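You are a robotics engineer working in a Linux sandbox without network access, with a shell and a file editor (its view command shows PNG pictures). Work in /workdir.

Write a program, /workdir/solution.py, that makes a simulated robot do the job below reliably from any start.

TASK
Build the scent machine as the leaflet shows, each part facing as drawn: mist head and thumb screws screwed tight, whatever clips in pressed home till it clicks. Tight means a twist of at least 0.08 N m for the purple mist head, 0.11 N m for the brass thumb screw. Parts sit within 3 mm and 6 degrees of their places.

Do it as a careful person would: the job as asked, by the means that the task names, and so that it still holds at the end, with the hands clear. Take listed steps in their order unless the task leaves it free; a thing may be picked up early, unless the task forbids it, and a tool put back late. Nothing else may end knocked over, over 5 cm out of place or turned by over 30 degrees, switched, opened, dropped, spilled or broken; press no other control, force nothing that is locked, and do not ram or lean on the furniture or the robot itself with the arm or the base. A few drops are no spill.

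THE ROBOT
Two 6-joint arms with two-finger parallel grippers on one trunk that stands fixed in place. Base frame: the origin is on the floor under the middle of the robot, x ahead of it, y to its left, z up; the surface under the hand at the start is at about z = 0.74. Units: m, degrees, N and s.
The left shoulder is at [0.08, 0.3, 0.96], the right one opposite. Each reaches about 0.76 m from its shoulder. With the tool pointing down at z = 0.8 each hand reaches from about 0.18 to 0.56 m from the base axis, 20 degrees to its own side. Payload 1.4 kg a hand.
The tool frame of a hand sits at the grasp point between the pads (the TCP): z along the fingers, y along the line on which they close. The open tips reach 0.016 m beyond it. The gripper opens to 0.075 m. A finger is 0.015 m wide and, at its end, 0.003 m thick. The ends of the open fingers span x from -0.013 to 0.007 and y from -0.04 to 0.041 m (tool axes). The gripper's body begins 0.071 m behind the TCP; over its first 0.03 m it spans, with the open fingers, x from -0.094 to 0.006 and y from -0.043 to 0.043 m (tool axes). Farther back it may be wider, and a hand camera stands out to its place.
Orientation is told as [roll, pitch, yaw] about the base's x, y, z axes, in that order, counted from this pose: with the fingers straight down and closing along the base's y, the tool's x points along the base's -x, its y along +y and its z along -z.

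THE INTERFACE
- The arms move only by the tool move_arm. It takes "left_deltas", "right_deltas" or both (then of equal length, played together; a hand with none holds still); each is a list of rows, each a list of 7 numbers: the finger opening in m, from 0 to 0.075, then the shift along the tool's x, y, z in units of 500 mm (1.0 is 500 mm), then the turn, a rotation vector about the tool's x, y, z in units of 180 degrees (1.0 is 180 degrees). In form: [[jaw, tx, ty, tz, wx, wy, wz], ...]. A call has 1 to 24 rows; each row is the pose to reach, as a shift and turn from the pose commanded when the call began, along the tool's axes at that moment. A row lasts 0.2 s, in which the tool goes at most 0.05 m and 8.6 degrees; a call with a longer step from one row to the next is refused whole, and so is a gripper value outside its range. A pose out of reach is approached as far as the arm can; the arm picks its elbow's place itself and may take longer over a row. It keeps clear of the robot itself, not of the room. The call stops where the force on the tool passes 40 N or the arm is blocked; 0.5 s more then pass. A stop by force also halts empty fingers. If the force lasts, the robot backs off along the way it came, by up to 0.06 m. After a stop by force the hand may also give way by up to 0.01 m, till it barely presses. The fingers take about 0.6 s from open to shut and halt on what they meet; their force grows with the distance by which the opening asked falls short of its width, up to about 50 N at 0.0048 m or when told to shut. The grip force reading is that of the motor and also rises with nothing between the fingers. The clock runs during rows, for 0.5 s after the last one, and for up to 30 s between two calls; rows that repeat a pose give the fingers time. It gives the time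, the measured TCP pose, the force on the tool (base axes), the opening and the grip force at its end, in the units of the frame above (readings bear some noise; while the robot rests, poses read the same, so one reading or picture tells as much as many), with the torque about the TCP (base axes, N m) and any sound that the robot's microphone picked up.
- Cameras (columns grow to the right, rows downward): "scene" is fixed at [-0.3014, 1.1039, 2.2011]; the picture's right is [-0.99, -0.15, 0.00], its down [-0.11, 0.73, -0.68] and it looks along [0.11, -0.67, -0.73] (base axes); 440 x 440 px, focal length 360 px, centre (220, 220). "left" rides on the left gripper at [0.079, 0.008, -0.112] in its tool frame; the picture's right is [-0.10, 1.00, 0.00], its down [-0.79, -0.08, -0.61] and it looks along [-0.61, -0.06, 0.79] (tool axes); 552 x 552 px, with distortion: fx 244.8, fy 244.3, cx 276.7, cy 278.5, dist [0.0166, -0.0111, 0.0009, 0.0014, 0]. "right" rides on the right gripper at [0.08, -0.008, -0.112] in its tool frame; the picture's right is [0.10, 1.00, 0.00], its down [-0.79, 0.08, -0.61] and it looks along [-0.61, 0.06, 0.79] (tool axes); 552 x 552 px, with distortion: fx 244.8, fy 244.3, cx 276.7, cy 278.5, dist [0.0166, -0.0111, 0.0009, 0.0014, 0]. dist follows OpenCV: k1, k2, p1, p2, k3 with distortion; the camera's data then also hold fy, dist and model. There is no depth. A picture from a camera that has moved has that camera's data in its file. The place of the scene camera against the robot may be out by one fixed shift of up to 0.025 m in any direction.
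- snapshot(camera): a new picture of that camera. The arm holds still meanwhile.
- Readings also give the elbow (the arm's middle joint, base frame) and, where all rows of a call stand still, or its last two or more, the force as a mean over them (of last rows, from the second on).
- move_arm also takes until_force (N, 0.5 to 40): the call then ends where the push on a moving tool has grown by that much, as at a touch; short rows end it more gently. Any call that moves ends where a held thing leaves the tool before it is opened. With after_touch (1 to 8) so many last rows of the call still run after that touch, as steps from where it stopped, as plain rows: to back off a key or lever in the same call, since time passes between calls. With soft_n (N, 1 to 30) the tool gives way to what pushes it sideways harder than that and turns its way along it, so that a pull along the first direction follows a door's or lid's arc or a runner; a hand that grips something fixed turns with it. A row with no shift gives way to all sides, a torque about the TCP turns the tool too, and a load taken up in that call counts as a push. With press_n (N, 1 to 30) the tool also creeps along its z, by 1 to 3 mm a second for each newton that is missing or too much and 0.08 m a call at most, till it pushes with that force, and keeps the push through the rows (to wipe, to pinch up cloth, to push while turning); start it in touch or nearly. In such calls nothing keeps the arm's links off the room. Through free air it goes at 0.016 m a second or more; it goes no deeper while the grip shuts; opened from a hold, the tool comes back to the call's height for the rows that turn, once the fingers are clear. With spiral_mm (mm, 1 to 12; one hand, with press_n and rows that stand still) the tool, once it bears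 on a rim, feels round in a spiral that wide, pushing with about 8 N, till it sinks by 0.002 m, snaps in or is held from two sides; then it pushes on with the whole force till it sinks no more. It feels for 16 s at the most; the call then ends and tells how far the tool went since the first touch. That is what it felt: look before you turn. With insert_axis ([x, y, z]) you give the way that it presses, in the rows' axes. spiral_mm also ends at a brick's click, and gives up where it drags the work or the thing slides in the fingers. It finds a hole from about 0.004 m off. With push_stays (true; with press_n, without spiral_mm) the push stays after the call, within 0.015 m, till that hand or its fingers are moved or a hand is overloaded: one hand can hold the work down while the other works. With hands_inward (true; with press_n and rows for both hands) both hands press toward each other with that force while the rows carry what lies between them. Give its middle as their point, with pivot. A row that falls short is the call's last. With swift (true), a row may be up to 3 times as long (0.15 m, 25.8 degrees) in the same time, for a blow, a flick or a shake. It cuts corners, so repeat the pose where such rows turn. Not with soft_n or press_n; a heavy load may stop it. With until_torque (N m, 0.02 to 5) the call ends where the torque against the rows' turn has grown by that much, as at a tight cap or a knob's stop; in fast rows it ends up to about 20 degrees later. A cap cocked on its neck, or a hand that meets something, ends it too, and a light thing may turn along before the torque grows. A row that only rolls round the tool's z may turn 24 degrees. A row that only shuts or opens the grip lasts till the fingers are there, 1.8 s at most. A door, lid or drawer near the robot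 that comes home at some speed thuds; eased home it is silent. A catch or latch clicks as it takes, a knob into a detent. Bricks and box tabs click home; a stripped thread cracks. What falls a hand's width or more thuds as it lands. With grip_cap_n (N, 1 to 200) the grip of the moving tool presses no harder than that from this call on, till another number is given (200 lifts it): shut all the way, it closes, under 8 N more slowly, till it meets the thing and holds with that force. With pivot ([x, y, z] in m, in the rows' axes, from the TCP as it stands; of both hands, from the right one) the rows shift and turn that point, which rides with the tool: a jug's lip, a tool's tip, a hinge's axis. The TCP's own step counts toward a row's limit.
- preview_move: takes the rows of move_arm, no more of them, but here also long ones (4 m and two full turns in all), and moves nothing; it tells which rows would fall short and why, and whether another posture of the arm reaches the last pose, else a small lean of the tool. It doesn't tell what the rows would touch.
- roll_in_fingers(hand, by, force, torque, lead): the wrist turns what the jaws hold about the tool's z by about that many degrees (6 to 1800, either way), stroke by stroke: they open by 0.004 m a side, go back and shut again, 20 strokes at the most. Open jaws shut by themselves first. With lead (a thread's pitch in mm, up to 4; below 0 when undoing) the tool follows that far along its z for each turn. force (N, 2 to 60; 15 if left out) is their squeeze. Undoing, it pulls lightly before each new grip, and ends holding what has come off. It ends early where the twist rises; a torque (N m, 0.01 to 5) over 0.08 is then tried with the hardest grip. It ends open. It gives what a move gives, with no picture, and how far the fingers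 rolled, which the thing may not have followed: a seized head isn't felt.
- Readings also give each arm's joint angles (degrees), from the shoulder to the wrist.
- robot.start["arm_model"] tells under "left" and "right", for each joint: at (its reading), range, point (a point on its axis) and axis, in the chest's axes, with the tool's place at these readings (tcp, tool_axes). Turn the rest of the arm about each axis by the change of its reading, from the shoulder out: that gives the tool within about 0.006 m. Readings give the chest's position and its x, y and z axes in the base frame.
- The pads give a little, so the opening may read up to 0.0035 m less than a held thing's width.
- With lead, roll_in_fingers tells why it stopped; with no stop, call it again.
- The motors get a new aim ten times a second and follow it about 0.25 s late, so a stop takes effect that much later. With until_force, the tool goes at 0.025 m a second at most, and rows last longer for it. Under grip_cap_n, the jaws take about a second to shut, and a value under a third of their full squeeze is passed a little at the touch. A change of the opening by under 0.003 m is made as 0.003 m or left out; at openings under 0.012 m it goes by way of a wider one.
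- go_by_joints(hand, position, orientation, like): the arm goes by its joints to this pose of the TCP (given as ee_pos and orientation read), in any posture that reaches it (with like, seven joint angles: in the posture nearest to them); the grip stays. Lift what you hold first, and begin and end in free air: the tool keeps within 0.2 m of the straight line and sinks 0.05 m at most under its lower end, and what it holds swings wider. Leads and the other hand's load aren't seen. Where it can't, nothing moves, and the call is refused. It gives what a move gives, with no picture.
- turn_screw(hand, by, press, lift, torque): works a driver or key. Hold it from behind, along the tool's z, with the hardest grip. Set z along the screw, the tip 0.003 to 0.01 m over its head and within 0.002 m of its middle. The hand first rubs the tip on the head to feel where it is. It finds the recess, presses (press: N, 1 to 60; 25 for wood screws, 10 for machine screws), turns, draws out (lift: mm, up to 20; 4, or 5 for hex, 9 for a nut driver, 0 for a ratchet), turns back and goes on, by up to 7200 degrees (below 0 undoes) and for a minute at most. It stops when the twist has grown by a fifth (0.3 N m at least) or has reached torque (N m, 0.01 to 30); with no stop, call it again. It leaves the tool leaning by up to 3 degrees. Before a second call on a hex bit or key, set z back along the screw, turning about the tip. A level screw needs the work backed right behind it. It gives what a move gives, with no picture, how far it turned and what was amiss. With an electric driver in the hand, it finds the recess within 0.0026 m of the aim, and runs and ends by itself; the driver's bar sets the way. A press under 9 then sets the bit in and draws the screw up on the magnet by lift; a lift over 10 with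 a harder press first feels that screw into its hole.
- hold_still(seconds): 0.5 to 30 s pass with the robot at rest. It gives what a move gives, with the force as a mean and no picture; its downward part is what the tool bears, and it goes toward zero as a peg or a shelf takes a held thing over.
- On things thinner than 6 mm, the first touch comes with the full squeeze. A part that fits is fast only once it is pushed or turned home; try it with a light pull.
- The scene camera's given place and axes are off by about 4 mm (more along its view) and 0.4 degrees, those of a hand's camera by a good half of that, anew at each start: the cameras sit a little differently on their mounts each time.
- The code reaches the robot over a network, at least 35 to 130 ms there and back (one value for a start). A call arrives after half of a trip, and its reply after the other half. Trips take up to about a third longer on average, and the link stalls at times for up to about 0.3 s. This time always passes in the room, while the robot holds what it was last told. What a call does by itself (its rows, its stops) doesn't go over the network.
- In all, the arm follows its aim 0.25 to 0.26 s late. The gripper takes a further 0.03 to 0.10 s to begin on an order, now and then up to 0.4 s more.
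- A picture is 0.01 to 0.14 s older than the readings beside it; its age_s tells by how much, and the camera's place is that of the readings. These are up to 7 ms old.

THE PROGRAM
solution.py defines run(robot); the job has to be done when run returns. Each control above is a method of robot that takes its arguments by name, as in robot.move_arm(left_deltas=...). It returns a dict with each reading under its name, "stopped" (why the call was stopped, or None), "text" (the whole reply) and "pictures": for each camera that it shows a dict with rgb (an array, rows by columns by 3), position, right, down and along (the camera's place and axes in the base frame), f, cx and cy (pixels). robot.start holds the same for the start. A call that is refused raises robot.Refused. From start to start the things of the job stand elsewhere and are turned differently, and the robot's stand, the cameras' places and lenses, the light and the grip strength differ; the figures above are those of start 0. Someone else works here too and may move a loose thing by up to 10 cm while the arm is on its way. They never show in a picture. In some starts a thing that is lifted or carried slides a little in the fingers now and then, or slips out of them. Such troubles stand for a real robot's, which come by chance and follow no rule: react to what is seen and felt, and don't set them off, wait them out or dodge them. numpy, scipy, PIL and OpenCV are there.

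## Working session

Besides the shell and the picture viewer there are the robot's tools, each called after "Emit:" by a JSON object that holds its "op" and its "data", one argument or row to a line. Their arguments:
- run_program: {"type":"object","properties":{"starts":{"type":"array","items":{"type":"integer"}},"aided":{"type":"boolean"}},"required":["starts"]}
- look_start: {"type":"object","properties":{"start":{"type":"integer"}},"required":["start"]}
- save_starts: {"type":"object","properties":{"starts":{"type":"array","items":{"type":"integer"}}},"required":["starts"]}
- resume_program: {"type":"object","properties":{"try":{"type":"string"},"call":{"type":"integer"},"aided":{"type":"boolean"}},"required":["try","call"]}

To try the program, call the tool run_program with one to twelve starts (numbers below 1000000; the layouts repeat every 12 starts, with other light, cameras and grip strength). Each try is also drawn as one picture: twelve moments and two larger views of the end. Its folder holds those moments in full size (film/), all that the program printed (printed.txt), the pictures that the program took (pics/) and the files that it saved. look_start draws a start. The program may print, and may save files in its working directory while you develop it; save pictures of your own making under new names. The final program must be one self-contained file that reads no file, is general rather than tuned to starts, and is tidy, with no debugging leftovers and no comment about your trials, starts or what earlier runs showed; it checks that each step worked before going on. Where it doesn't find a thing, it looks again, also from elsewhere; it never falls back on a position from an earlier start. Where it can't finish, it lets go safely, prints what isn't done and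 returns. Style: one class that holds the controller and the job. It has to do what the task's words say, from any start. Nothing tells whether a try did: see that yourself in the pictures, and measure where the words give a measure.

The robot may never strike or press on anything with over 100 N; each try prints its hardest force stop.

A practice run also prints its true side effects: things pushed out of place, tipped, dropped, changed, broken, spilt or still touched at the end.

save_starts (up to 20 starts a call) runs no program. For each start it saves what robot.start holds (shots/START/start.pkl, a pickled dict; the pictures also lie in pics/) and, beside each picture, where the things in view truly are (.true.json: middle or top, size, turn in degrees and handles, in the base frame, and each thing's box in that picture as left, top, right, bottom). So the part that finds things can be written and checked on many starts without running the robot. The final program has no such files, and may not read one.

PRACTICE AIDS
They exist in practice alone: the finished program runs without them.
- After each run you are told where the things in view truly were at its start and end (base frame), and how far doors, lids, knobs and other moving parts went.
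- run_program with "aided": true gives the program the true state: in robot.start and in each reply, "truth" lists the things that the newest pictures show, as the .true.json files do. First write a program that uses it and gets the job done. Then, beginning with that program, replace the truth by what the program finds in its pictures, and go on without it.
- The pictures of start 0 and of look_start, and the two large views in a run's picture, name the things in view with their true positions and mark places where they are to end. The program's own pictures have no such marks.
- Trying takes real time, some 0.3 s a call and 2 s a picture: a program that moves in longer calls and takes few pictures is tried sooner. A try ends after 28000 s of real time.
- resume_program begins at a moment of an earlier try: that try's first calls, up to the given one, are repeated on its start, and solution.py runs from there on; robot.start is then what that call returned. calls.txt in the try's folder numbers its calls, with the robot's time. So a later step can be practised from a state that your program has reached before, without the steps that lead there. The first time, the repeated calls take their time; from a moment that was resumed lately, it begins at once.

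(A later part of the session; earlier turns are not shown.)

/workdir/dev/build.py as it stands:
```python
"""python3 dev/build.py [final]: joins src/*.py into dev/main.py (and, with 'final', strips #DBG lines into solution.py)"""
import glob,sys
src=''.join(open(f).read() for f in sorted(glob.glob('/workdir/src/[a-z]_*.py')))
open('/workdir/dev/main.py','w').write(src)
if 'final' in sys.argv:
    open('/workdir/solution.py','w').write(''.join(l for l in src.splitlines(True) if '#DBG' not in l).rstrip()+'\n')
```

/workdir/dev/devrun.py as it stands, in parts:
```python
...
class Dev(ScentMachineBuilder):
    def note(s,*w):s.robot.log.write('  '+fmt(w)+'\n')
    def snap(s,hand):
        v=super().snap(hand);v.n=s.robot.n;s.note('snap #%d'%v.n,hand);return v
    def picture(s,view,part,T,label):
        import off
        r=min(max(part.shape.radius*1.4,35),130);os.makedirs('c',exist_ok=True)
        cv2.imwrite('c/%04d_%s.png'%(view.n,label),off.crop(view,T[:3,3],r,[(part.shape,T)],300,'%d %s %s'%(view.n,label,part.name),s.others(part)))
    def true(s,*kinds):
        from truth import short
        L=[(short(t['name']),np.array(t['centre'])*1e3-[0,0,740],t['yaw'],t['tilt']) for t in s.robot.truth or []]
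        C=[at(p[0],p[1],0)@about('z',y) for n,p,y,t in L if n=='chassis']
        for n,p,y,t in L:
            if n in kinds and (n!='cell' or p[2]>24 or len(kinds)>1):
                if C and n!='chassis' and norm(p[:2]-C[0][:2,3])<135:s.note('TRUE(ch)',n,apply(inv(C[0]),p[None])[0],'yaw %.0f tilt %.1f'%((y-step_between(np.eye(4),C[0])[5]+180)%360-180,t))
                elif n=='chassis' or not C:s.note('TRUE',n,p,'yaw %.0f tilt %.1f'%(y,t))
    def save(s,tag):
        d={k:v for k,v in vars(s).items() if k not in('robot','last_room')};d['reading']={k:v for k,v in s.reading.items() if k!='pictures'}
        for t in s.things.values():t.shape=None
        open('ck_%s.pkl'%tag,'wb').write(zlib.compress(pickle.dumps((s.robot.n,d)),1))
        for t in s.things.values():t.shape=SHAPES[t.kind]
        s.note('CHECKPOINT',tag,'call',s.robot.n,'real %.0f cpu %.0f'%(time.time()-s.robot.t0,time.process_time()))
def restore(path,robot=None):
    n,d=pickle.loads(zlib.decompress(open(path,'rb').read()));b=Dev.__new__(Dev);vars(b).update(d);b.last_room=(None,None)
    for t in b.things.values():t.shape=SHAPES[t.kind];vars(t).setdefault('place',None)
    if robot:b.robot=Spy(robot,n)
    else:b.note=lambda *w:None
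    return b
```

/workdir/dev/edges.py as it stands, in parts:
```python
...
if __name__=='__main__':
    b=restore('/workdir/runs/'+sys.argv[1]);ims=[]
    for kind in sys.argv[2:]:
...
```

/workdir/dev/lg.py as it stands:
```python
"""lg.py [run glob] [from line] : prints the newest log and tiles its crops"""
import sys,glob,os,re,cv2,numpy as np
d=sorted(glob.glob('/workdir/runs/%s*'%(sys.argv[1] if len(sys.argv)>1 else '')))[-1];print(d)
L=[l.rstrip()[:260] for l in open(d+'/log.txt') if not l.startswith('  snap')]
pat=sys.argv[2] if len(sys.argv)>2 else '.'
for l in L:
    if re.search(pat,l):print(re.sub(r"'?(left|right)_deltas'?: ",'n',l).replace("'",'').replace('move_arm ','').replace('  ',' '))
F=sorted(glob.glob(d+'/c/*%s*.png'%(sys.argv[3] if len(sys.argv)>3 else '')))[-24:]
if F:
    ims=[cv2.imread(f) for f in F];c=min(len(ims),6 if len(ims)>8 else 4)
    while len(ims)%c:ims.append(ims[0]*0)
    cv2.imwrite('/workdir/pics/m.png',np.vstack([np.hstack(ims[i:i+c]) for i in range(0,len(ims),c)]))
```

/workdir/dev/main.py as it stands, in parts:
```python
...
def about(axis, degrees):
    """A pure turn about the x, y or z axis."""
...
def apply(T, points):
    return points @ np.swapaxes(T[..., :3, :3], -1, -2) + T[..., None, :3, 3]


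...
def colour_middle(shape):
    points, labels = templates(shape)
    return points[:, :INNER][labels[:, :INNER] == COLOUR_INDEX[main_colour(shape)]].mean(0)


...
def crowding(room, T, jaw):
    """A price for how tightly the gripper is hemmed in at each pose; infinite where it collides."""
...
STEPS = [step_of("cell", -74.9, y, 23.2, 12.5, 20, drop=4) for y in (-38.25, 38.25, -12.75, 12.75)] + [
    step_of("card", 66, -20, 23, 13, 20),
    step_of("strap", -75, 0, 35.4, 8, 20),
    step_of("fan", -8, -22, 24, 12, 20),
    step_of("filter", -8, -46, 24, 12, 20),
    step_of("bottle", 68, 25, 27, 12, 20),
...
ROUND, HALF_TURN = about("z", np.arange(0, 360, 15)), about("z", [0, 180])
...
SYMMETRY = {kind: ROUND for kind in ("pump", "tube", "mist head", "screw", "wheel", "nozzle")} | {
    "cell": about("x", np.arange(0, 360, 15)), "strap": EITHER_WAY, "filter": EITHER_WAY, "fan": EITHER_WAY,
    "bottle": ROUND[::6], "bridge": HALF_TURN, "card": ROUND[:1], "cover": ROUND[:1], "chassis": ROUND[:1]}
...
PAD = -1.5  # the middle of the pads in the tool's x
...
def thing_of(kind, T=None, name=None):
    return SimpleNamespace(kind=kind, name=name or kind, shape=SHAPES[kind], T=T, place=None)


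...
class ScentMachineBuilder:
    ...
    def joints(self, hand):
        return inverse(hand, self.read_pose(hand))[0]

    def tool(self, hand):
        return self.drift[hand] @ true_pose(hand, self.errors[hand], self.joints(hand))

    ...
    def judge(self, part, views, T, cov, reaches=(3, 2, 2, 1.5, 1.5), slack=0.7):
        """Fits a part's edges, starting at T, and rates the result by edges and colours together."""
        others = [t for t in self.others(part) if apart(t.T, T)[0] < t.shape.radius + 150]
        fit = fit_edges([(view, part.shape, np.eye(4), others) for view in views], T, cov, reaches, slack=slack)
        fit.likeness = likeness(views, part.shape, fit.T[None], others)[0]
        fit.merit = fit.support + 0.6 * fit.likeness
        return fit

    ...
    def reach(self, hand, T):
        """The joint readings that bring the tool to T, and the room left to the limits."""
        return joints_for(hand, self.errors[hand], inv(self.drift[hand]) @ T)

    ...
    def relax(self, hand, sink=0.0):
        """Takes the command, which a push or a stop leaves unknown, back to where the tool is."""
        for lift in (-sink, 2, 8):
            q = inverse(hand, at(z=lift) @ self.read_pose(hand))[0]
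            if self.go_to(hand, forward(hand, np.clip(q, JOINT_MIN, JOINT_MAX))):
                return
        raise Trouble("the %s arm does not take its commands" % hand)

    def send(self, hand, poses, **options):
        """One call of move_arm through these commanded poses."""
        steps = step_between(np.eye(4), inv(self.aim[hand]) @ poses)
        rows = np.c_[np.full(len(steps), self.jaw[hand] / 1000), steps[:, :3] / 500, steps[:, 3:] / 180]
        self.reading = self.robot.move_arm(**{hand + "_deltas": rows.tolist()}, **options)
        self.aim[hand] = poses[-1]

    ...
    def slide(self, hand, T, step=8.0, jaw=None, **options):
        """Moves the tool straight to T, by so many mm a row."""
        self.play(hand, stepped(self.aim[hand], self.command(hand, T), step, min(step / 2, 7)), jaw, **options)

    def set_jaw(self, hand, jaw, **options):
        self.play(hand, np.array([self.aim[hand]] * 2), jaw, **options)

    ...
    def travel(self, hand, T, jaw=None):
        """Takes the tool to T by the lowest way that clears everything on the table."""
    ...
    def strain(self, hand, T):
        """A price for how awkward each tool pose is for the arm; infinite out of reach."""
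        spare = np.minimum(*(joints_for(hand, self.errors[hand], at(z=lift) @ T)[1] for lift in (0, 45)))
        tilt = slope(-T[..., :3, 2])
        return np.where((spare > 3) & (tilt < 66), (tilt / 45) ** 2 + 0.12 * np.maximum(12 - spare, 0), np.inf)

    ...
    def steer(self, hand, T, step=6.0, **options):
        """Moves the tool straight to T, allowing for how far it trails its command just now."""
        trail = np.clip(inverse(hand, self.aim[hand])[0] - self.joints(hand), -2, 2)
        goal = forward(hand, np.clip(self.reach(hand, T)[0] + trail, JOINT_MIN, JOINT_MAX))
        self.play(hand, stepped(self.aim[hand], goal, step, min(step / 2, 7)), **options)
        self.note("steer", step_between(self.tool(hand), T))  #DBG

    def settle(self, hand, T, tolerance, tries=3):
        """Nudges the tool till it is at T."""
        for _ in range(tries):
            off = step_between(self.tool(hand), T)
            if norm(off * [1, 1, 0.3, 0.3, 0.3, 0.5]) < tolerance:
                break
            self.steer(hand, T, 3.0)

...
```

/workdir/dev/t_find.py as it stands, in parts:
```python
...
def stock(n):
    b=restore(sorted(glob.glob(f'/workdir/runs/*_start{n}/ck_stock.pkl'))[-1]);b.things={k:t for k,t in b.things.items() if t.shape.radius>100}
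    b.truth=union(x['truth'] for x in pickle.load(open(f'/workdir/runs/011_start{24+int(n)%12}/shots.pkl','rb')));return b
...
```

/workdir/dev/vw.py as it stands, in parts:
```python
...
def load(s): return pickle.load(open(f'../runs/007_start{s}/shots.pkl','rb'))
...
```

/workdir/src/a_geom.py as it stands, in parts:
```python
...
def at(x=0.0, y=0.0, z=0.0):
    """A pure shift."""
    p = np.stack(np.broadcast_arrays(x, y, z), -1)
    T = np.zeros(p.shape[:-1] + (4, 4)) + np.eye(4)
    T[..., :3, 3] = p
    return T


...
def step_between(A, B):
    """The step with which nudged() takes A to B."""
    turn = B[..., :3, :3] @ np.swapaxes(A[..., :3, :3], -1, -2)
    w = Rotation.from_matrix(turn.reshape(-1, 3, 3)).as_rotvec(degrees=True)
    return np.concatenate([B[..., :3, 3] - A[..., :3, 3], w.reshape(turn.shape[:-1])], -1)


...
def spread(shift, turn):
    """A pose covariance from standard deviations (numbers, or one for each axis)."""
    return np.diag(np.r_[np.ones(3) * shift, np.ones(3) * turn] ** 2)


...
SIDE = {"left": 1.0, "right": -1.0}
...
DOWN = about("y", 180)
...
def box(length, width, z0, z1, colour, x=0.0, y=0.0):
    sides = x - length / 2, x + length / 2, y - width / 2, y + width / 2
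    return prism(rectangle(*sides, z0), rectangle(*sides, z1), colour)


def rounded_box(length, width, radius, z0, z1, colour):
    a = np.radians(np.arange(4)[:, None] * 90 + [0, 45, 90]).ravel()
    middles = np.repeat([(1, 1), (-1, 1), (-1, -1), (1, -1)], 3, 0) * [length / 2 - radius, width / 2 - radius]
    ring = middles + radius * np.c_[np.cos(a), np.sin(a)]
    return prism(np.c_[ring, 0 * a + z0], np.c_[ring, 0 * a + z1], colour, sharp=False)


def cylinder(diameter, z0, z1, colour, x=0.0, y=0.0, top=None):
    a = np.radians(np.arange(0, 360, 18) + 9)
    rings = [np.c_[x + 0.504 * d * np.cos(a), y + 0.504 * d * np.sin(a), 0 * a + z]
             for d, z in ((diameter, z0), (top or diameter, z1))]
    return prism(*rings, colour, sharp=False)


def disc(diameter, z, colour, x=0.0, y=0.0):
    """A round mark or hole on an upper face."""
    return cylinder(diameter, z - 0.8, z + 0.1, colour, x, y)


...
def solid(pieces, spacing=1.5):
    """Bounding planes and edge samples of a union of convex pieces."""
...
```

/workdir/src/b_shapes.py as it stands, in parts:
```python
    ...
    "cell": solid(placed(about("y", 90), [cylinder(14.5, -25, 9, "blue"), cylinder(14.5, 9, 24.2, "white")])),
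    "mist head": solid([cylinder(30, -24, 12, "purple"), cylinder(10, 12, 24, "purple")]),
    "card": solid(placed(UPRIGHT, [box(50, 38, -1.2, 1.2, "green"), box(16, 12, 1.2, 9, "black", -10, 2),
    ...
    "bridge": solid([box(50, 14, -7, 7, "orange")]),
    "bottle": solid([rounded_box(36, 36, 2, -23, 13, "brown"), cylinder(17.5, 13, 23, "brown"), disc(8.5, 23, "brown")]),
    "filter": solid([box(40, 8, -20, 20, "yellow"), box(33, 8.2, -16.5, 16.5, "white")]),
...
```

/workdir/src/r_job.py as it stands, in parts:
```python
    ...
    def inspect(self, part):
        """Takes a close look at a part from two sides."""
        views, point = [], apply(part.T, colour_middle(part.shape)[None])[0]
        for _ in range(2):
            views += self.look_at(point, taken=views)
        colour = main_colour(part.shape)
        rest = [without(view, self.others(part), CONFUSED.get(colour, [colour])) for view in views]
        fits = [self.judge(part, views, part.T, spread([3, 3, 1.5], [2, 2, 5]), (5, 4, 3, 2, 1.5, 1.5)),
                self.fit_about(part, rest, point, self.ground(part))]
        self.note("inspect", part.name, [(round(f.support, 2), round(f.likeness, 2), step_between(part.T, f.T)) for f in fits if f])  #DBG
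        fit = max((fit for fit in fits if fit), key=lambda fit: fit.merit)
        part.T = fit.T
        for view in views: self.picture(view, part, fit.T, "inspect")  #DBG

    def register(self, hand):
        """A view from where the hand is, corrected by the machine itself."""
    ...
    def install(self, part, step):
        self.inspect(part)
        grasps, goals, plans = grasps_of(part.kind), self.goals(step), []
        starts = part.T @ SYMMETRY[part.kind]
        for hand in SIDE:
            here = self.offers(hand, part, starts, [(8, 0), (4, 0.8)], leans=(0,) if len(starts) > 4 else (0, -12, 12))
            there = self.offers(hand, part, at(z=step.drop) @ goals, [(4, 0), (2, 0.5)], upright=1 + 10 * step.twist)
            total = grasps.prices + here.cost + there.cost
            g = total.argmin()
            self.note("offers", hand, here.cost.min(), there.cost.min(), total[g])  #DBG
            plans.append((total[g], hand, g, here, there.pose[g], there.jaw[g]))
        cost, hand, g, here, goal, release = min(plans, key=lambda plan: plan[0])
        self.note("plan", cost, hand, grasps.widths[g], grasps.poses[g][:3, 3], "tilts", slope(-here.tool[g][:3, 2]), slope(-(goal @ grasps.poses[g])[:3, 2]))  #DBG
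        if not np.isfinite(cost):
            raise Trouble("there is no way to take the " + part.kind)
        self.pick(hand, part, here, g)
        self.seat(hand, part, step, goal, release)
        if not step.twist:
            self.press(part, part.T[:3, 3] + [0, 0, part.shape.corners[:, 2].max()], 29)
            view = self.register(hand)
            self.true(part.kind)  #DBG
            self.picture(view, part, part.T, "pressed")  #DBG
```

View /workdir/pics/m.png

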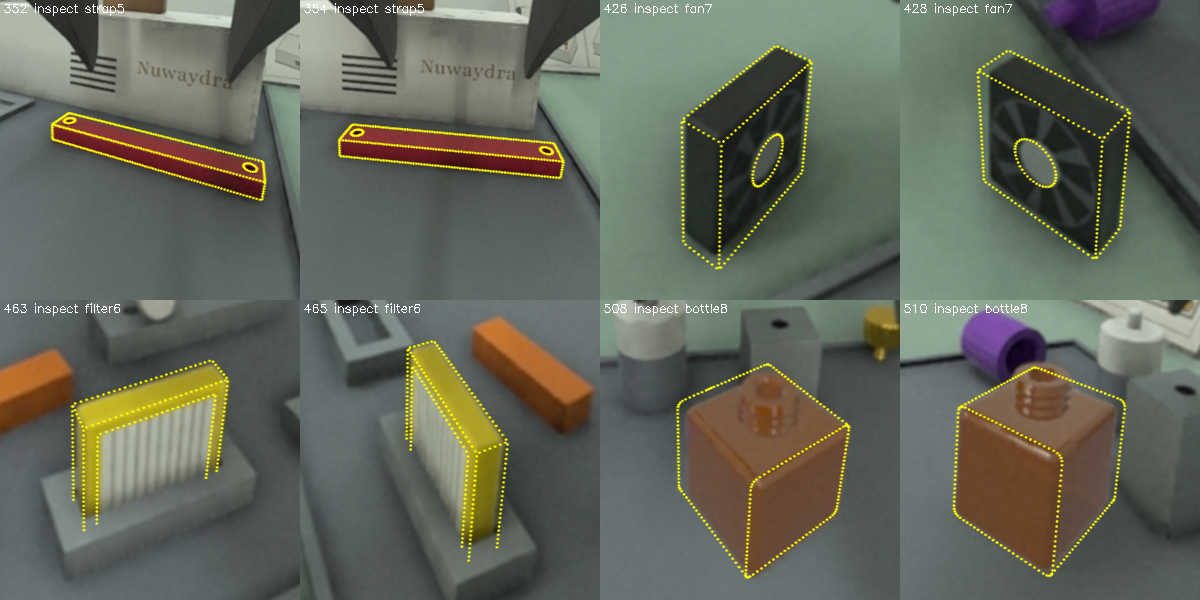

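```bash
cd /workdir/dev && python3 - <<'EOF'
s=open('edges.py').read()
s=s.replace("b=restore('/workdir/runs/'+sys.argv[1]);ims=[]","from t_find import stock\n    b=stock(sys.argv[1]);ims=[]\n    for k,T in pickle.load(open('parts%s.pkl'%sys.argv[1],'rb')).items():b.things[k]=thing_of(k.rstrip('0123456789'),T,k)")
open('edges.py','w').write(s)
EOF
python3 edges.py 36 bottle pump card tube mist_head screw bridge wheel && echo ok
```

```text
ok
```

View /workdir/pics/m.png

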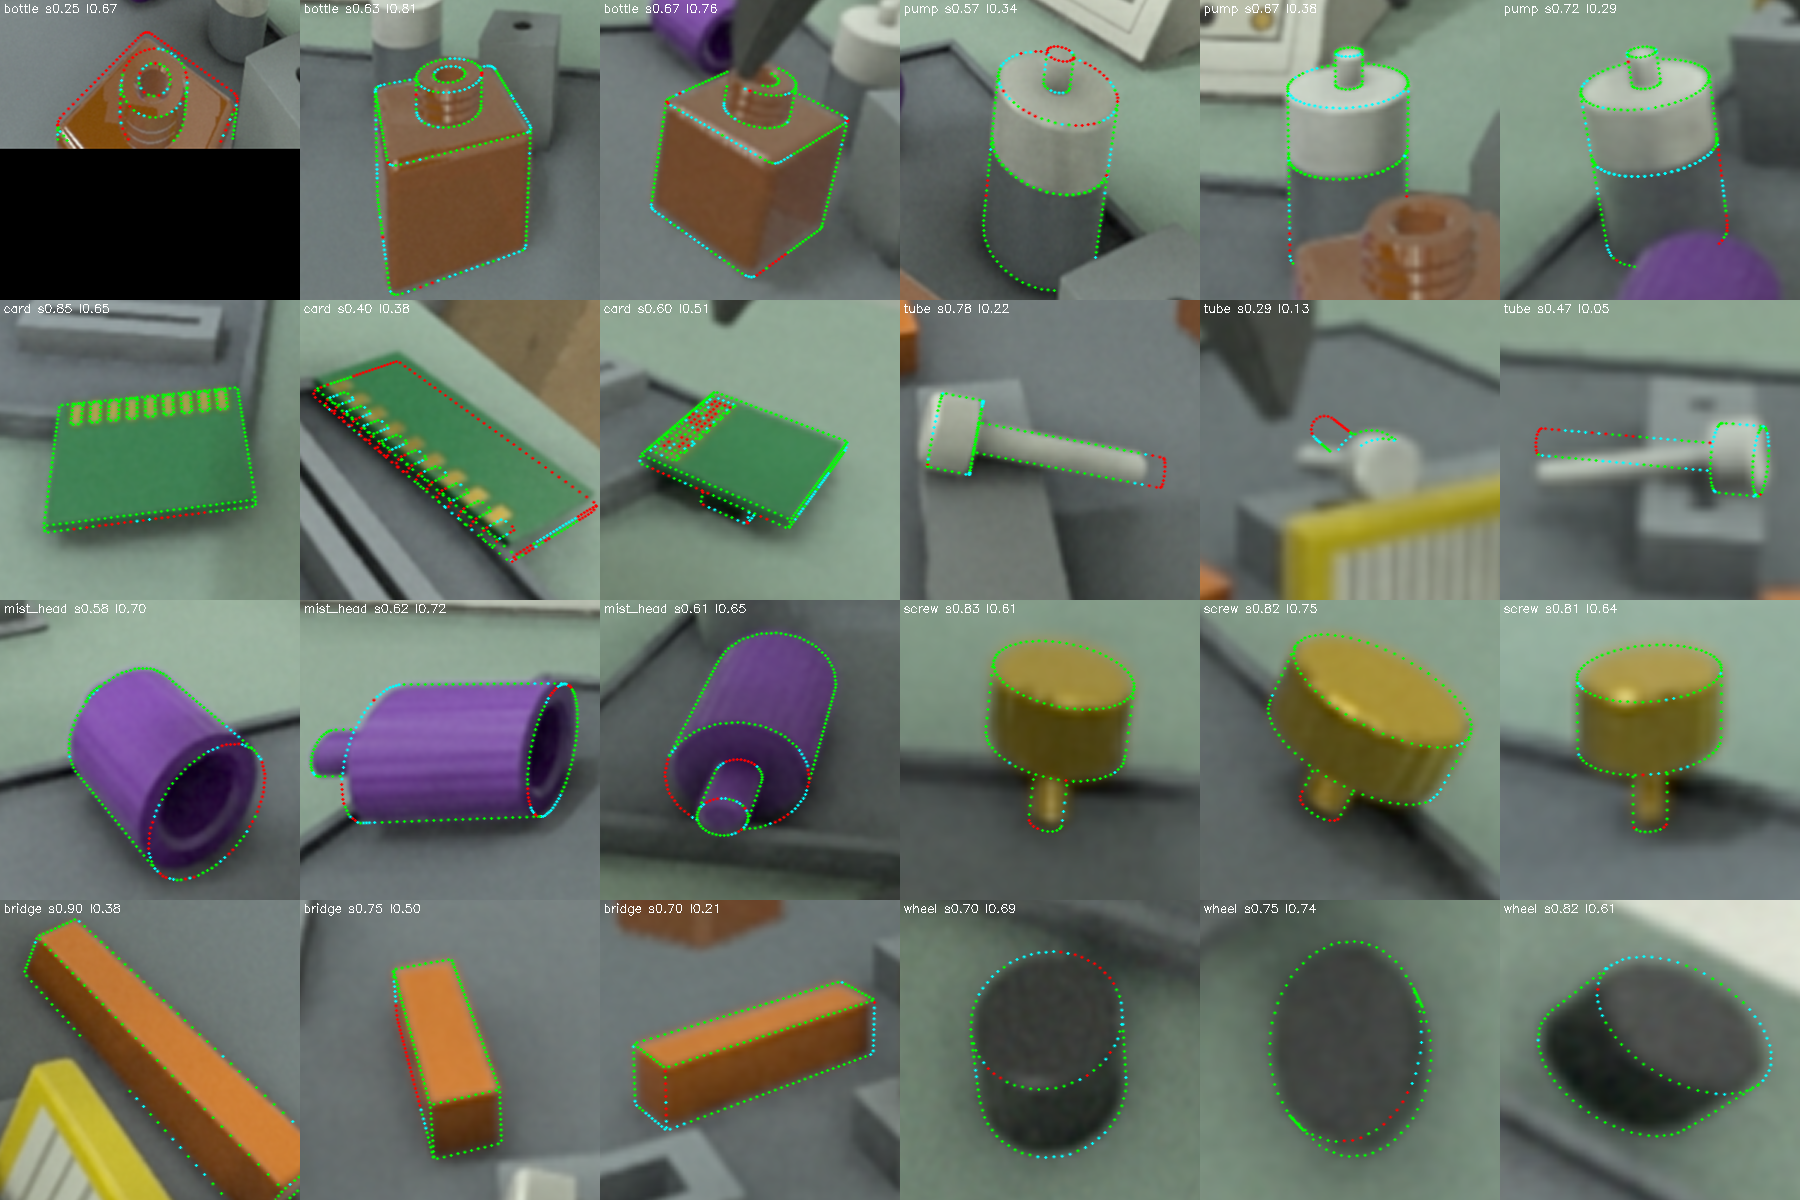

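```bash
cd /workdir && python3 - <<'EOF'
import re
s=open('src/b_shapes.py').read()
s=s.replace('''solid([rounded_box(36, 36, 2, -23, 13, "brown"), cylinder(17.5, 13, 23, "brown"), disc(8.5, 23, "brown")])''','''solid([box(35, 35, -22.5, 12.5, "brown"), cylinder(17.5, 12.5, 23, "brown"), disc(8.5, 23, "brown")])''')
s=s.replace('''solid([cylinder(30, -24, 12, "purple"), cylinder(10, 12, 24, "purple")])''','''solid([cylinder(29.6, -23.7, 11.7, "purple"), cylinder(9.6, 11.7, 23.7, "purple"),
                        cylinder(19, -23.8, -23, None)])''')
s=re.sub(r'def rounded_box.*?\n\n\n','',s,flags=re.S)
open('src/b_shapes.py','w').write(s)
s=open('src/a_geom.py').read()
s=re.sub(r'def rounded_box.*?\n\n\n','',s,flags=re.S)
open('src/a_geom.py','w').write(s)
s=open('src/r_job.py').read()
s=s.replace('''        if not step.twist:
            self.press''','''        if step.push > 20:
            self.press''')
s+='''
    def tighten(self, part, step, lead):
        """Takes a part from straight above and screws it in."""
        z, width = {"mist head": (4, 30), "screw": (9, 20)}[part.kind]
        T = at(*part.T[:3, 3]) @ at(z=z + 10) @ ROUND @ DOWN @ at(-PAD)
        room = self.room(part)
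        cost = {hand: self.strain(hand, T) + crowding(room, at(z=-5) @ T, width + 12) + np.abs(self.reach(hand, T)[0][:, 5]) / 100 for hand in SIDE}
        hand = min(SIDE, key=lambda hand: cost[hand].min())
        T = T[cost[hand].argmin()]
        self.note("tighten", hand, cost[hand].min())  #DBG
        self.travel(hand, at(z=25) @ T, width + 14)
        view = self.register(hand)
        fit = self.judge(part, [view], part.T, spread([1, 1, 4], 3), (6, 5, 4, 3, 2, 1.5, 1.5), slack=0.1)
        self.note("resting", fit.support, step_between(part.T, fit.T))  #DBG
        self.picture(view, part, fit.T, "resting")  #DBG
        T = at(z=fit.T[2, 3] - part.T[2, 3]) @ T
        self.steer(hand, at(z=3) @ T)
        self.settle(hand, T, 0.8, 5)
        for k in range(3):
            self.reading = self.robot.roll_in_fingers(hand=hand, by=720, force=15, torque=step.twist * 1.5, lead=lead)
            self.note("rolled", step_between(T, self.tool(hand)))  #DBG
            view = self.snap(hand)
            self.true(part.kind)  #DBG
            self.picture(view, part, part.T, "rolled")  #DBG
        self.relax(hand)
        self.set_jaw(hand, width + 14)
        self.slide(hand, at(z=30) @ self.tool(hand))
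'''
open('src/r_job.py','w').write(s)
EOF
python3 dev/build.py && cat > solution.py <<'EOF'
import sys;sys.path.insert(0,'/workdir/dev')
from devrun import *
def run(robot):
    b=restore('/workdir/runs/024_start36/ck_s7.pkl',robot)
    try:
      for k in (8,9,10,11,12):
            step=STEPS[k]
            if k==11:step.push=29
            part=[t for t in b.things.values() if t.kind==step.kind and t.place is None][0]
            b.note('=====',part.name)
            b.install(part,step)
            b.save('s%d'%k)
    except Exception:b.note(traceback.format_exc()[-300:])
EOF
```

```text
(no output)
```

Emit:
{"op": "resume_program", "data": {
  "try": "024_start36",
  "call": 506,
  "aided": true
}}

```text
start 36: the program ran to its end; ended at 1085 s after 187 calls; force stops 0; side effects: none; picture: runs/025_start36/film.png
truly, at the start (base frame, m): scent machine chassis middle [0.51, -0.123, 0.784], turned 97.0 degrees; black fan middle [0.524, -0.286, 0.76], turned 25.0 degrees; yellow air filter middle [0.412, -0.449, 0.768], turned -90.0 degrees; air pump middle [0.628, -0.402, 0.771], turned -40.0 degrees; square oil bottle middle [0.567, -0.437, 0.769], turned 28.0 degrees; white suction tube middle [0.493, -0.483, 0.763], turned -118.0 degrees; white cover middle [0.572, 0.185, 0.794], turned -90.0 degrees; blue cell middle [0.343, 0.3, 0.747], turned -69.0 degrees; blue cell middle [0.42, 0.18, 0.753], turned 40.0 degrees; blue cell middle [0.448, 0.268, 0.756], turned -90.0 degrees; blue cell middle [0.428, 0.103, 0.753], turned 107.0 degrees; red cell strap middle [0.467, 0.13, 0.751], turned 0.0 degrees; green circuit card middle [0.361, -0.555, 0.746], turned -76.0 degrees; orange air bridge middle [0.46, -0.416, 0.753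], turned 100.0 degrees; purple mist head middle [0.593, -0.338, 0.761], turned -168.0 degrees; brass thumb screw middle [0.641, -0.508, 0.758], turned 83.0 degrees
truly, at the end (base frame, m): scent machine chassis middle [0.384, -0.082, 0.784], turned -89.0 degrees; black fan middle [0.362, -0.075, 0.764], turned 91.0 degrees; yellow air filter middle [0.338, -0.076, 0.764], turned 91.0 degrees; air pump middle [0.402, -0.07, 0.769], turned -56.0 degrees; square oil bottle middle [0.41, -0.149, 0.767], turned 91.0 degrees; white cover middle [0.572, 0.185, 0.794], turned -90.0 degrees; blue cell middle [0.421, -0.007, 0.763], turned -89.0 degrees; blue cell middle [0.37, -0.008, 0.763], turned -88.0 degrees; blue cell middle [0.345, -0.008, 0.763], turned -88.0 degrees; blue cell middle [0.396, -0.007, 0.763], turned -88.0 degrees; red cell strap middle [0.383, -0.007, 0.776], turned 91.0 degrees; orange air bridge middle [0.402, -0.087, 0.794], turned -89.0 degrees; purple mist head middle [0.41, -0.149, 0.81], turned -104.0 degrees; silver nozzle middle [0.405, 0.333, 0.749], turned 165.0 degrees; black timer wheel middle [0.34, 0.176, 0.747], turned 90.0 degrees; machine fittings board middle [0.512, -0.449, 0.763], turned -90.0 degrees
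```

```bash
cd /workdir && python3 dev/lg.py 025 '=====|inspect|plan|TRUE|touch|spiral|seated|heard|CHECK|Error|Trouble|pressed|hover|before|stop'
```

```text
/workdir/runs/025_start36
 ===== bottle8
 inspect bottle8 [(0.61, 0.78, ([ 0.78, -1.15, 0.66, 0.31, -0.1 , -0.03])), (0.58, 0.79, ([ 0.6 , -1.68, 0.89, 0.55, 0.29, 91.18]))]
 plan 1.96 right 36 [-6.8  0.  11.78] tilts 30.09 30.00
 before bottle8 0.64 0.78 [-0.14 1.47 -0.15 1.42 -0.67 -0.45]
 hover [-0.09 0.54 -0.69 0.13 0.06 0.06]
 touch [ 0.98 1.02 11.17 0.25 -0.28 -0.05]
#538 t878 r {n6, press_n: 6, spiral_mm: 3} F[0.3, 0.1, 0.0] w35.8 g50 the right went: [-0.0011, -0.0007, -0.0104] | stopped in row 6 (right hand): it sank and bears again, or is held from two sides
 spiral [-0.09 0.66 1.24 -0.14 -0.22 -0.32]
 seated [ 0.11 -1.17 1.09 -0.87 -0.73 0.17]
 TRUE(ch) bottle [68.44 24.81 27. ] yaw 179 tilt 1.0
 TRUE(ch) bottle [68.44 24.81 27. ] yaw 179 tilt 0.0
 CHECKPOINT s8 call 543 real 29 cpu 3
 ===== pump9
 inspect pump9 [(0.69, 0.22, ([ 2.62, -3.44, -2.73, -1.18, -0.8 , -3.09])), (0.7, 0.34, ([ 2.71, -3.54, -2.91, -0.69, -0.44, -27.15]))]
 plan 2.97 right 27 [-6.8  0.  16.78] tilts 30.60 30.00
 before pump9 0.70 0.31 [ 1.08 3.77 -0.43 -0.32 1.55 0.41]
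 hover [-0.12 0.17 -0.04 0.06 -0.22 -0.04]
 touch [ 1.92 1.06 4.34 0.17 -0.51 0.01]
 seated [ 2.64 0.21 3.84 -0.42 -0.79 -0.05]
 TRUE(ch) pump [-11.72 16.21 35. ] yaw 32 tilt 2.0
 TRUE(ch) pump [-11.68 18.21 29. ] yaw 32 tilt 0.0
 CHECKPOINT s9 call 574 real 48 cpu 5
 ===== tube10
 inspect tube10 [(0.83, 0.47, ([ 1.1 , 0.04, -2.53, 1.13, 7.93, 8.48])), (0.9, 0.48, ([ 0.77, -0.4 , -2.9 , 6.22, 8.26, 6.76]))]
 plan 4.14 right 14.00 [ 8.13 0.  29.75] tilts 29.80 45.00
 before tube10 0.82 0.36 [ 0.44 0.82 -0.04 0.06 0.11 0.6 ]
 hover [-0.28 0.19 -1.  0.02 0.19 -0.01]
 touch [ 0.32 0.2 29.95 0.05 -0.23 -0.03]
 seated [ 0.53 3.44 30.43 4.36 0.05 0.05]
 TRUE(ch) tube [67.44 24.83 68. ] yaw -119 tilt 2.0
 TRUE(ch) tube [68.43 23.81 35. ] yaw -119 tilt 0.0
 CHECKPOINT s10 call 601 real 65 cpu 7
 ===== bridge11
 inspect bridge11 [(0.79, 0.46, ([-1.1 , -1. , 2.19, 0.68, 1.1 , 0.41])), (0.81, 0.51, ([-0.74, -0.48, 0.97, -1.47, 0.67, -1.03]))]
 plan 0.87 right 14 [-15.5  0.  11. ] tilts 1.59 0.00
 before bridge11 0.93 0.64 [ 1.33 1.34 -0.89 1.03 0.22 1.1 ]
 hover [ 0.44 -0.16 0.69 -0.02 -0.14 -0.11]
 touch [ 1.34 -0.43 6.69 -0.02 -0.13 -0.21]
#632 t1014 r {n6, press_n: 6, spiral_mm: 3} F[-1.4, -1.0, 7.7] w13.2 g50 the right went: [0.0, -0.0001, 0.0002]
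 spiral [ 0.78 -0.31 6.25 1.03 -4.16 -0.58]
 seated [ 2.01 -0.45 7.03 0.94 -4.36 -0.91]
 TRUE(ch) bridge [ 7.35 19.87 62. ] yaw -1 tilt 4.0
 hover [-0.43 -0.25 0.  0.36 0.06 0.14]
 touch [ 0.27 0.98 5.63 0.81 -0.5  0.12]
#647 t1031 r {n6, press_n: 6, spiral_mm: 3} F[-0.5, 0.2, 0.5] w13.2 g49 the right went: [-0.0011, 0.0005, -0.0051] | stopped in row 6 (right hand): it sank and bears again, or is held from two sides
 spiral [-0.34 1.31 0.76 0.98 -1.09 -0.11]
 seated [-0.23 1.66 0.45 0.8 -1.51 0.05]
 TRUE(ch) bridge [ 5.31 17.91 55. ] yaw 0 tilt 2.0
 TRUE(ch) bridge [ 5.31 17.91 55. ] yaw 0 tilt 0.0
#659 t1044 r {n14, press_n: 29} F[-2.1, 1.3, 25.7] w0.0 g18 heard: snap
 pressed [-0.84 1.04 0.16 -0.88 -1.37 -0.24] [-1.18 1.16 2.89 -1.17 -1.68 -0.15]
 TRUE(ch) bridge [ 5.31 17.91 54. ] yaw 0 tilt 0.0
 CHECKPOINT s11 call 662 real 112 cpu 11
 ===== mist head12
 inspect mist head12 [(0.67, 0.79, ([-0.41, -0.88, 1.15, -1.05, -0.17, -1.08])), (0.67, 0.79, ([-0.43, -0.97, 1.21, -1.16, -0.31, -1.16]))]
 plan 3.78 right 30 [0.35 0.  4.47] tilts 44.58 45.00
 before mist head12 0.69 0.30 [ 0.71 -2.86 -0.83 -1.02 -0.34 0.98]
 hover [ 0.35 -0.4  0.07 -0.05 -0.13 -0.01]
 touch [ 2.27 -0.65 9.2 -0.02 -0.53 -0.15]
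 seated [ 1.88 0.57 5.6 -2.12 -1.16 0.07]
 TRUE(ch) mist head [68.48 26.81 76. ] yaw -14 tilt 1.0
 TRUE(ch) mist head [67.44 24.83 70. ] yaw -15 tilt 0.0
 CHECKPOINT s12 call 693 real 132 cpu 13
```

```bash
cd /workdir
cat > solution.py <<'EOF'
import sys;sys.path.insert(0,'/workdir/dev')
from devrun import *
def run(robot):
    b=restore('/workdir/runs/025_start36/ck_s12.pkl',robot)
    b.things['nozzle16'].T=at(407,338,9.5)
    try:
      b.tighten(b.things['mist head12'],STEPS[12],3)
      b.save('t12')
      for k in (13,):
            step=STEPS[k]
            part=[t for t in b.things.values() if t.kind==step.kind and t.place is None][0]
            b.note('=====',part.name)
            b.install(part,step)
            b.save('s%d'%k)
    except Exception:b.note(traceback.format_exc()[-300:])
EOF
```

```text
(no output)
```

Emit:
{"op": "resume_program", "data": {
  "try": "025_start36",
  "call": 693,
  "aided": true
}}

```text
start 36: the program ran to its end; ended at 1318 s after 12 calls; force stops 0; side effects: none; picture: runs/026_start36/film.png
truly, at the start (base frame, m): scent machine chassis middle [0.51, -0.123, 0.784], turned 97.0 degrees; black fan middle [0.524, -0.286, 0.76], turned 25.0 degrees; yellow air filter middle [0.412, -0.449, 0.768], turned -90.0 degrees; air pump middle [0.628, -0.402, 0.771], turned -40.0 degrees; square oil bottle middle [0.567, -0.437, 0.769], turned 28.0 degrees; white suction tube middle [0.493, -0.483, 0.763], turned -118.0 degrees; white cover middle [0.572, 0.185, 0.794], turned -90.0 degrees; blue cell middle [0.343, 0.3, 0.747], turned -69.0 degrees; blue cell middle [0.42, 0.18, 0.753], turned 40.0 degrees; blue cell middle [0.448, 0.268, 0.756], turned -90.0 degrees; blue cell middle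 [0.428, 0.103, 0.753], turned 107.0 degrees; red cell strap middle [0.467, 0.13, 0.751], turned 0.0 degrees; green circuit card middle [0.361, -0.555, 0.746], turned -76.0 degrees; orange air bridge middle [0.46, -0.416, 0.753], turned 100.0 degrees; purple mist head middle [0.593, -0.338, 0.761], turned -168.0 degrees; brass thumb screw middle [0.641, -0.508, 0.758], turned 83.0 degrees
truly, at the end (base frame, m): scent machine chassis middle [0.384, -0.082, 0.784], turned -89.0 degrees; black fan middle [0.362, -0.075, 0.764], turned 91.0 degrees; yellow air filter middle [0.338, -0.076, 0.764], turned 91.0 degrees; air pump middle [0.403, -0.07, 0.769], turned -55.0 degrees; square oil bottle middle [0.41, -0.15, 0.767], turned 89.0 degrees; white cover middle [0.572, 0.185, 0.794], turned -90.0 degrees; blue cell middle [0.421, -0.007, 0.763], turned -89.0 degrees; blue cell middle [0.37, -0.008, 0.763], turned -88.0 degrees; blue cell middle [0.345, -0.008, 0.763], turned -88.0 degrees; blue cell middle [0.396, -0.007, 0.763], turned -88.0 degrees; red cell strap middle [0.383, -0.007, 0.776], turned 91.0 degrees; orange air bridge middle [0.402, -0.087, 0.794], turned -89.0 degrees; purple mist head middle [0.41, -0.15, 0.809], turned 117.0 degrees; brass thumb screw middle [0.641, -0.508, 0.758], turned 83.0 degrees; silver nozzle middle [0.405, 0.333, 0.749], turned 165.0 degrees; black timer wheel middle [0.34, 0.176, 0.747], turned 90.0 degrees
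```

```bash
cd /workdir && python3 dev/lg.py 026 '=====|inspect|plan|TRUE|touch|spiral|seated|heard|CHECK|Error|Trouble|pressed|hover|before|stop|roll|resting|tighten|held|regis'; grep roll_in runs/026*/log.txt | cut -c100-700
```

```text
/workdir/runs/026_start36
 tighten right 0.05
 register 0.79 1083.24 [ 2.74 -0.31 1.03 0.33 0.19 -1.49]
 resting 0.75 [ 0.69 0.92 1.38 -0.43 0.08 -0.25]
#697 t1165 roll_in_fingers r {by: 720, force: 15, torque: 0.12, lead: 3} F[-0.2, -0.6, -0.2] w74.9 g0 fingers rolled: 143.0 | strokes: 4
 rolled [ -0.24  1.36  -5.01  0.37  -0.64 -113.37]
 TRUE(ch) mist head [68.44 24.81 69. ] yaw -153 tilt 0.0
#699 t1242 roll_in_fingers r {by: 720, force: 15, torque: 0.12, lead: 3} F[0.1, -0.2, 0.4] w74.6 g0 fingers rolled: 3.0 | strokes: 3
 rolled [  0.58  2.62  -6.85  0.72  -1.  -126.09]
 TRUE(ch) mist head [68.44 24.81 69. ] yaw -153 tilt 0.0
#701 t1314 roll_in_fingers r {by: 720, force: 15, torque: 0.12, lead: 3} F[-0.6, -1.0, -0.3] w74.9 g0 fingers rolled: 3.0 | strokes: 3
 rolled [  2.1  -0.71 -27.77  0.53  -0.67 -129.68]
 TRUE(ch) mist head [68.44 24.81 69. ] yaw -154 tilt 0.0
 CHECKPOINT t12 call 705 real 73 cpu 2
 ===== cover
TypeError: float object is not subscriptable
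] w74.9 g0 fingers rolled: 143.0 | strokes: 4
w74.6 g0 fingers rolled: 3.0 | strokes: 3
] w74.9 g0 fingers rolled: 3.0 | strokes: 3
```

```bash
cd /workdir && tail -14 runs/026_start36/calls.txt | cut -c1-400; python3 dev/lg.py 026 XXX; python3 - <<'EOF'
import json,glob
for f in sorted(glob.glob('/workdir/shots/0/*/*.true.json'))[:3]:
    for t in json.load(open(f)):
        if any(k in t['name'] for k in('mist','screw','bottle','nozzle','wheel','tube')):print(t)
EOF
```

```text
692 1094.7 s move_arm
693 1094.8 s snapshot
694 1100.3 s move_arm
695 1100.3 s snapshot
696 1103.2 s move_arm
697 1164.9 s roll_in_fingers
698 1165.0 s snapshot
699 1242.2 s roll_in_fingers
700 1242.3 s snapshot
701 1314.2 s roll_in_fingers
702 1314.3 s snapshot
703 1315.1 s go_by_joints
704 1316.2 s move_arm
705 1317.6 s move_arm
/workdir/runs/026_start36Traceback (most recent call last):
  File "<stdin>", line 4, in <module>
  File "<stdin>", line 4, in <genexpr>
TypeError: string indices must be integers, not 'str'
```

View /workdir/pics/m.png

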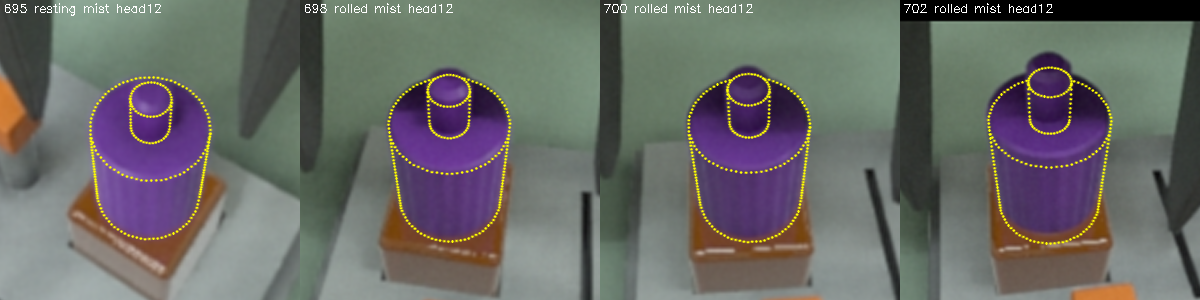

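```bash
cd /workdir && python3 - <<'EOF'
import json,glob
seen=set()
for f in sorted(glob.glob('/workdir/shots/*/*/*.true.json')+glob.glob('/workdir/shots/*/*.true.json'))[:12]:
    d=json.load(open(f));L=d if isinstance(d,list) else [v for v in d.values() if isinstance(v,list)][0]
    for t in L:
        if t['name'] not in seen and any(k in t['name'] for k in('mist','screw','bottle','nozzle','wheel','tube','cover','pump','card','bridge')):seen.add(t['name']);print({k:v for k,v in t.items() if k not in('box','centre')})
EOF
cat > solution.py <<'EOF'
import sys;sys.path.insert(0,'/workdir/dev')
from devrun import *
def run(robot):
    b=restore('/workdir/runs/025_start36/ck_s12.pkl',robot);b.robot.n=696;b.reading=robot.start;h='right'
    b.relax(h)
    b.set_jaw(h,0,grip_cap_n=30)
    def L(tag):
        r=b.reading;b.note(tag,'q6 %.0f'%b.joints(h)[5],'z %.1f'%b.tool(h)[2,3],r['right_torque'],r['right_force']);b.snap(h);b.true('mist head')
    L('shut')
    for k in range(6):
        b.send(h,b.aim[h]@about('z',np.array([10,20,30.])));L('turn')
    b.relax(h)
    b.reading=b.robot.roll_in_fingers(hand=h,by=720,force=30,torque=.3,lead=3);b.note(b.reading['text'][-700:].replace('\n',' | '),b.reading['stopped'],list(b.reading));L('roll')
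EOF
```

```text
{'name': 'air pump', 'size': [0.027, 0.027, 0.05], 'yaw': -40.0, 'tilt': 0, 'foot_top_z': [0.746, 0.796]}
{'name': 'square oil bottle', 'size': [0.036, 0.036, 0.046], 'yaw': 28.0, 'tilt': 0, 'foot_top_z': [0.746, 0.792]}
{'name': 'white suction tube', 'size': [0.014, 0.014, 0.047], 'yaw': -118.0, 'tilt': 75, 'foot_top_z': [0.748, 0.778]}
{'name': 'white cover', 'size': [0.224, 0.129, 0.097], 'yaw': -90.0, 'tilt': 0, 'foot_top_z': [0.746, 0.843]}
{'name': 'green circuit card', 'size': [0.05, 0.011, 0.038], 'yaw': -77.0, 'tilt': 95, 'foot_top_z': [0.739, 0.754]}
{'name': 'orange air bridge', 'size': [0.05, 0.014, 0.014], 'yaw': 100.0, 'tilt': 0, 'foot_top_z': [0.746, 0.76]}
{'name': 'purple mist head', 'size': [0.03, 0.03, 0.048], 'yaw': -168.0, 'tilt': 90, 'foot_top_z': [0.742, 0.781]}
{'name': 'brass thumb screw', 'size': [0.02, 0.02, 0.024], 'yaw': 67.0, 'tilt': 0, 'foot_top_z': [0.74, 0.764]}
```

Emit:
{"op": "resume_program", "data": {
  "try": "026_start36",
  "call": 696,
  "aided": true
}}

```text
start 36: the program ran to its end; ended at 1172 s after 18 calls; force stops 0; side effects: sm head is still touched; picture: runs/027_start36/film.png
truly, at the start (base frame, m): scent machine chassis middle [0.51, -0.123, 0.784], turned 97.0 degrees; black fan middle [0.524, -0.286, 0.76], turned 25.0 degrees; yellow air filter middle [0.412, -0.449, 0.768], turned -90.0 degrees; air pump middle [0.628, -0.402, 0.771], turned -40.0 degrees; square oil bottle middle [0.567, -0.437, 0.769], turned 28.0 degrees; white suction tube middle [0.493, -0.483, 0.763], turned -118.0 degrees; white cover middle [0.572, 0.185, 0.794], turned -90.0 degrees; blue cell middle [0.343, 0.3, 0.747], turned -69.0 degrees; blue cell middle [0.42, 0.18, 0.753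], turned 40.0 degrees; blue cell middle [0.448, 0.268, 0.756], turned -90.0 degrees; blue cell middle [0.428, 0.103, 0.753], turned 107.0 degrees; red cell strap middle [0.467, 0.13, 0.751], turned 0.0 degrees; green circuit card middle [0.361, -0.555, 0.746], turned -76.0 degrees; orange air bridge middle [0.46, -0.416, 0.753], turned 100.0 degrees; purple mist head middle [0.593, -0.338, 0.761], turned -168.0 degrees; brass thumb screw middle [0.641, -0.508, 0.758], turned 83.0 degrees
truly, at the end (base frame, m): scent machine chassis middle [0.384, -0.082, 0.784], turned -89.0 degrees; black fan middle [0.362, -0.075, 0.764], turned 91.0 degrees; yellow air filter middle [0.338, -0.076, 0.764], turned 91.0 degrees; air pump middle [0.403, -0.07, 0.769], turned -55.0 degrees; square oil bottle middle [0.411, -0.15, 0.767], turned 91.0 degrees; white cover middle [0.572, 0.185, 0.794], turned -90.0 degrees; blue cell middle [0.421, -0.007, 0.763], turned -89.0 degrees; blue cell middle [0.37, -0.008, 0.763], turned -88.0 degrees; blue cell middle [0.345, -0.008, 0.763], turned -88.0 degrees; blue cell middle [0.396, -0.007, 0.763], turned -88.0 degrees; red cell strap middle [0.383, -0.007, 0.776], turned 91.0 degrees; orange air bridge middle [0.402, -0.087, 0.794], turned -89.0 degrees; purple mist head middle [0.411, -0.15, 0.809], turned 115.0 degrees; brass thumb screw middle [0.641, -0.508, 0.758], turned 83.0 degrees; silver nozzle middle [0.405, 0.333, 0.749], turned 165.0 degrees; black timer wheel middle [0.34, 0.176, 0.747], turned 90.0 degrees
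```

```bash
cd /workdir && grep -v snap runs/027*/log.txt | grep -v "^#.*move_arm" | cut -c1-1500
```

```text
#697 t1104 go_by_joints r {} F[-1.4, 0.2, 0.1] w44.4 g0 
  shut q6 -6 z 80.4 [0.0, -0.01, -0.06] [0.8, -0.1, 0.0]
  TRUE(ch) mist head [67.44 24.83 70.  ] yaw -13 tilt 1.0
  turn q6 20 z 80.6 [-0.01, 0.07, 0.07] [5.0, 2.3, -0.3]
  TRUE(ch) mist head [67.46 25.83 70.  ] yaw -43 tilt 1.0
  turn q6 48 z 80.3 [0.02, 0.04, 0.06] [4.6, 0.8, 0.6]
  TRUE(ch) mist head [68.46 25.81 70.  ] yaw -73 tilt 1.0
  turn q6 76 z 79.7 [0.03, -0.01, 0.0] [-0.7, 0.6, -0.6]
  TRUE(ch) mist head [68.46 25.81 70.  ] yaw -103 tilt 1.0
  turn q6 106 z 79.7 [0.0, -0.05, 0.06] [1.8, 1.5, 0.5]
  TRUE(ch) mist head [69.46 25.79 70.  ] yaw -133 tilt 1.0
  turn q6 117 z 79.9 [0.08, -0.05, 0.01] [2.1, 1.3, -0.2]
  TRUE(ch) mist head [70.46 25.77 70.  ] yaw -144 tilt 2.0
  turn q6 118 z 80.2 [0.04, -0.03, 0.02] [5.3, 2.6, -1.3]
  TRUE(ch) mist head [70.44 24.77 70.  ] yaw -144 tilt 2.0
#712 t1113 go_by_joints r {} F[-0.1, 0.0, 0.0] w28.8 g30 
#713 t1172 roll_in_fingers r {'by': 720, 'force': 30, 'torque': 0.3, 'lead': 3} F[0.1, -0.3, 0.5] w8.9 g28 fingers rolled: 14.0 | strokes: 1 | stopped: the grip shut on nothing
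  [-0.1, 0.13, -0.17] | left_torque: [-0.01, 0.0, -0.01] | left_gripper_width: 0.0 | left_grip_force: 0.0 | left_joint angles: [-35.2, -4.6, 0.0, 105.4, 79.2, 87.5, -15.2] | left_elbow: [0.0589, 0.2991, 1.2229] | right_ee_pos: [0.4101, -0.1543, 0.8399] | right_orientation: [-3.9, 1.1, -102.3] | right_force: [0.1, -0.3, 0.5] | right_mean force: [0.03, 0.08, 0.44] | right_torque: [-0.04, -0.02, 0.01] | right_gripper_width: 0.0089 | right_grip_force: 27.8 | right_joint angles: [15.5, 27.8, 0.0, 103.0, 52.1, 87.2, 117.7] | right_elbow: [0.1981, -0.2619, 1.1929] | chest position: [0.0, -0.0002, 0.96] | chest axes: [[1.0, 0.0, 0.0], [0.0, 1.0, 0.0], [0.0, 0.0, 1.0]] | fingers rolled: 14.0 | strokes: 1 | stopped: the grip shut on nothing the grip shut on nothing ['stopped', 'text', 'clock', 'left_ee_pos', 'left_orientation', 'left_force', 'left_mean force', 'left_torque', 'left_gripper_width', 'left_grip_force', 'left_joint angles', 'left_elbow', 'right_ee_pos', 'right_orientation', 'right_force', 'right_mean force', 'right_torque', 'right_gripper_width', 'right_grip_force', 'right_joint angles', 'right_elbow', 'chest position', 'chest axes', 'fingers rolled', 'strokes', 'truth', 'pictures']
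  roll q6 118 z 102.0 [-0.04, -0.02, 0.01] [0.1, -0.3, 0.5]
  TRUE(ch) mist head [68.46 25.81 69.  ] yaw -156 tilt 1.0
```

```bash
cd /workdir && python3 - <<'EOF'
s=open('src/r_job.py').read()
s=s.replace("np.abs(self.reach(hand, T)[0][:, 5]) / 100 for","np.abs(SIDE[hand] * self.reach(hand, T)[0][:, 5] - 100) / 30 for")
s=s.replace('''            self.picture(view, part, part.T, "rolled")  #DBG
''','''            self.picture(view, part, part.T, "rolled")  #DBG
            self.note("q", self.joints(hand))  #DBG
            if self.reading["stopped"]:
                break
''')
s=s.replace('''        starts = part.T @ SYMMETRY[part.kind]
''','''        starts = part.T @ SYMMETRY[part.kind]
''')
s=s.replace('''        views, point = [], apply(part.T, colour_middle(part.shape)[None])[0]
''','''        if part.kind == "cover":
            return
        views, point = [], apply(part.T, colour_middle(part.shape)[None])[0]
''')
open('src/r_job.py','w').write(s)
EOF
python3 dev/build.py; cat > solution.py <<'EOF'
import sys;sys.path.insert(0,'/workdir/dev')
from devrun import *
def run(robot):
    b=restore('/workdir/runs/025_start36/ck_s12.pkl',robot)
    b.things['nozzle16'].T=at(407,338,9.5)
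    try:
      b.tighten(b.things['mist head12'],STEPS[12],3)
      b.save('t12')
    except Exception:b.note(traceback.format_exc()[-300:])
EOF
```

```text
(no output)
```

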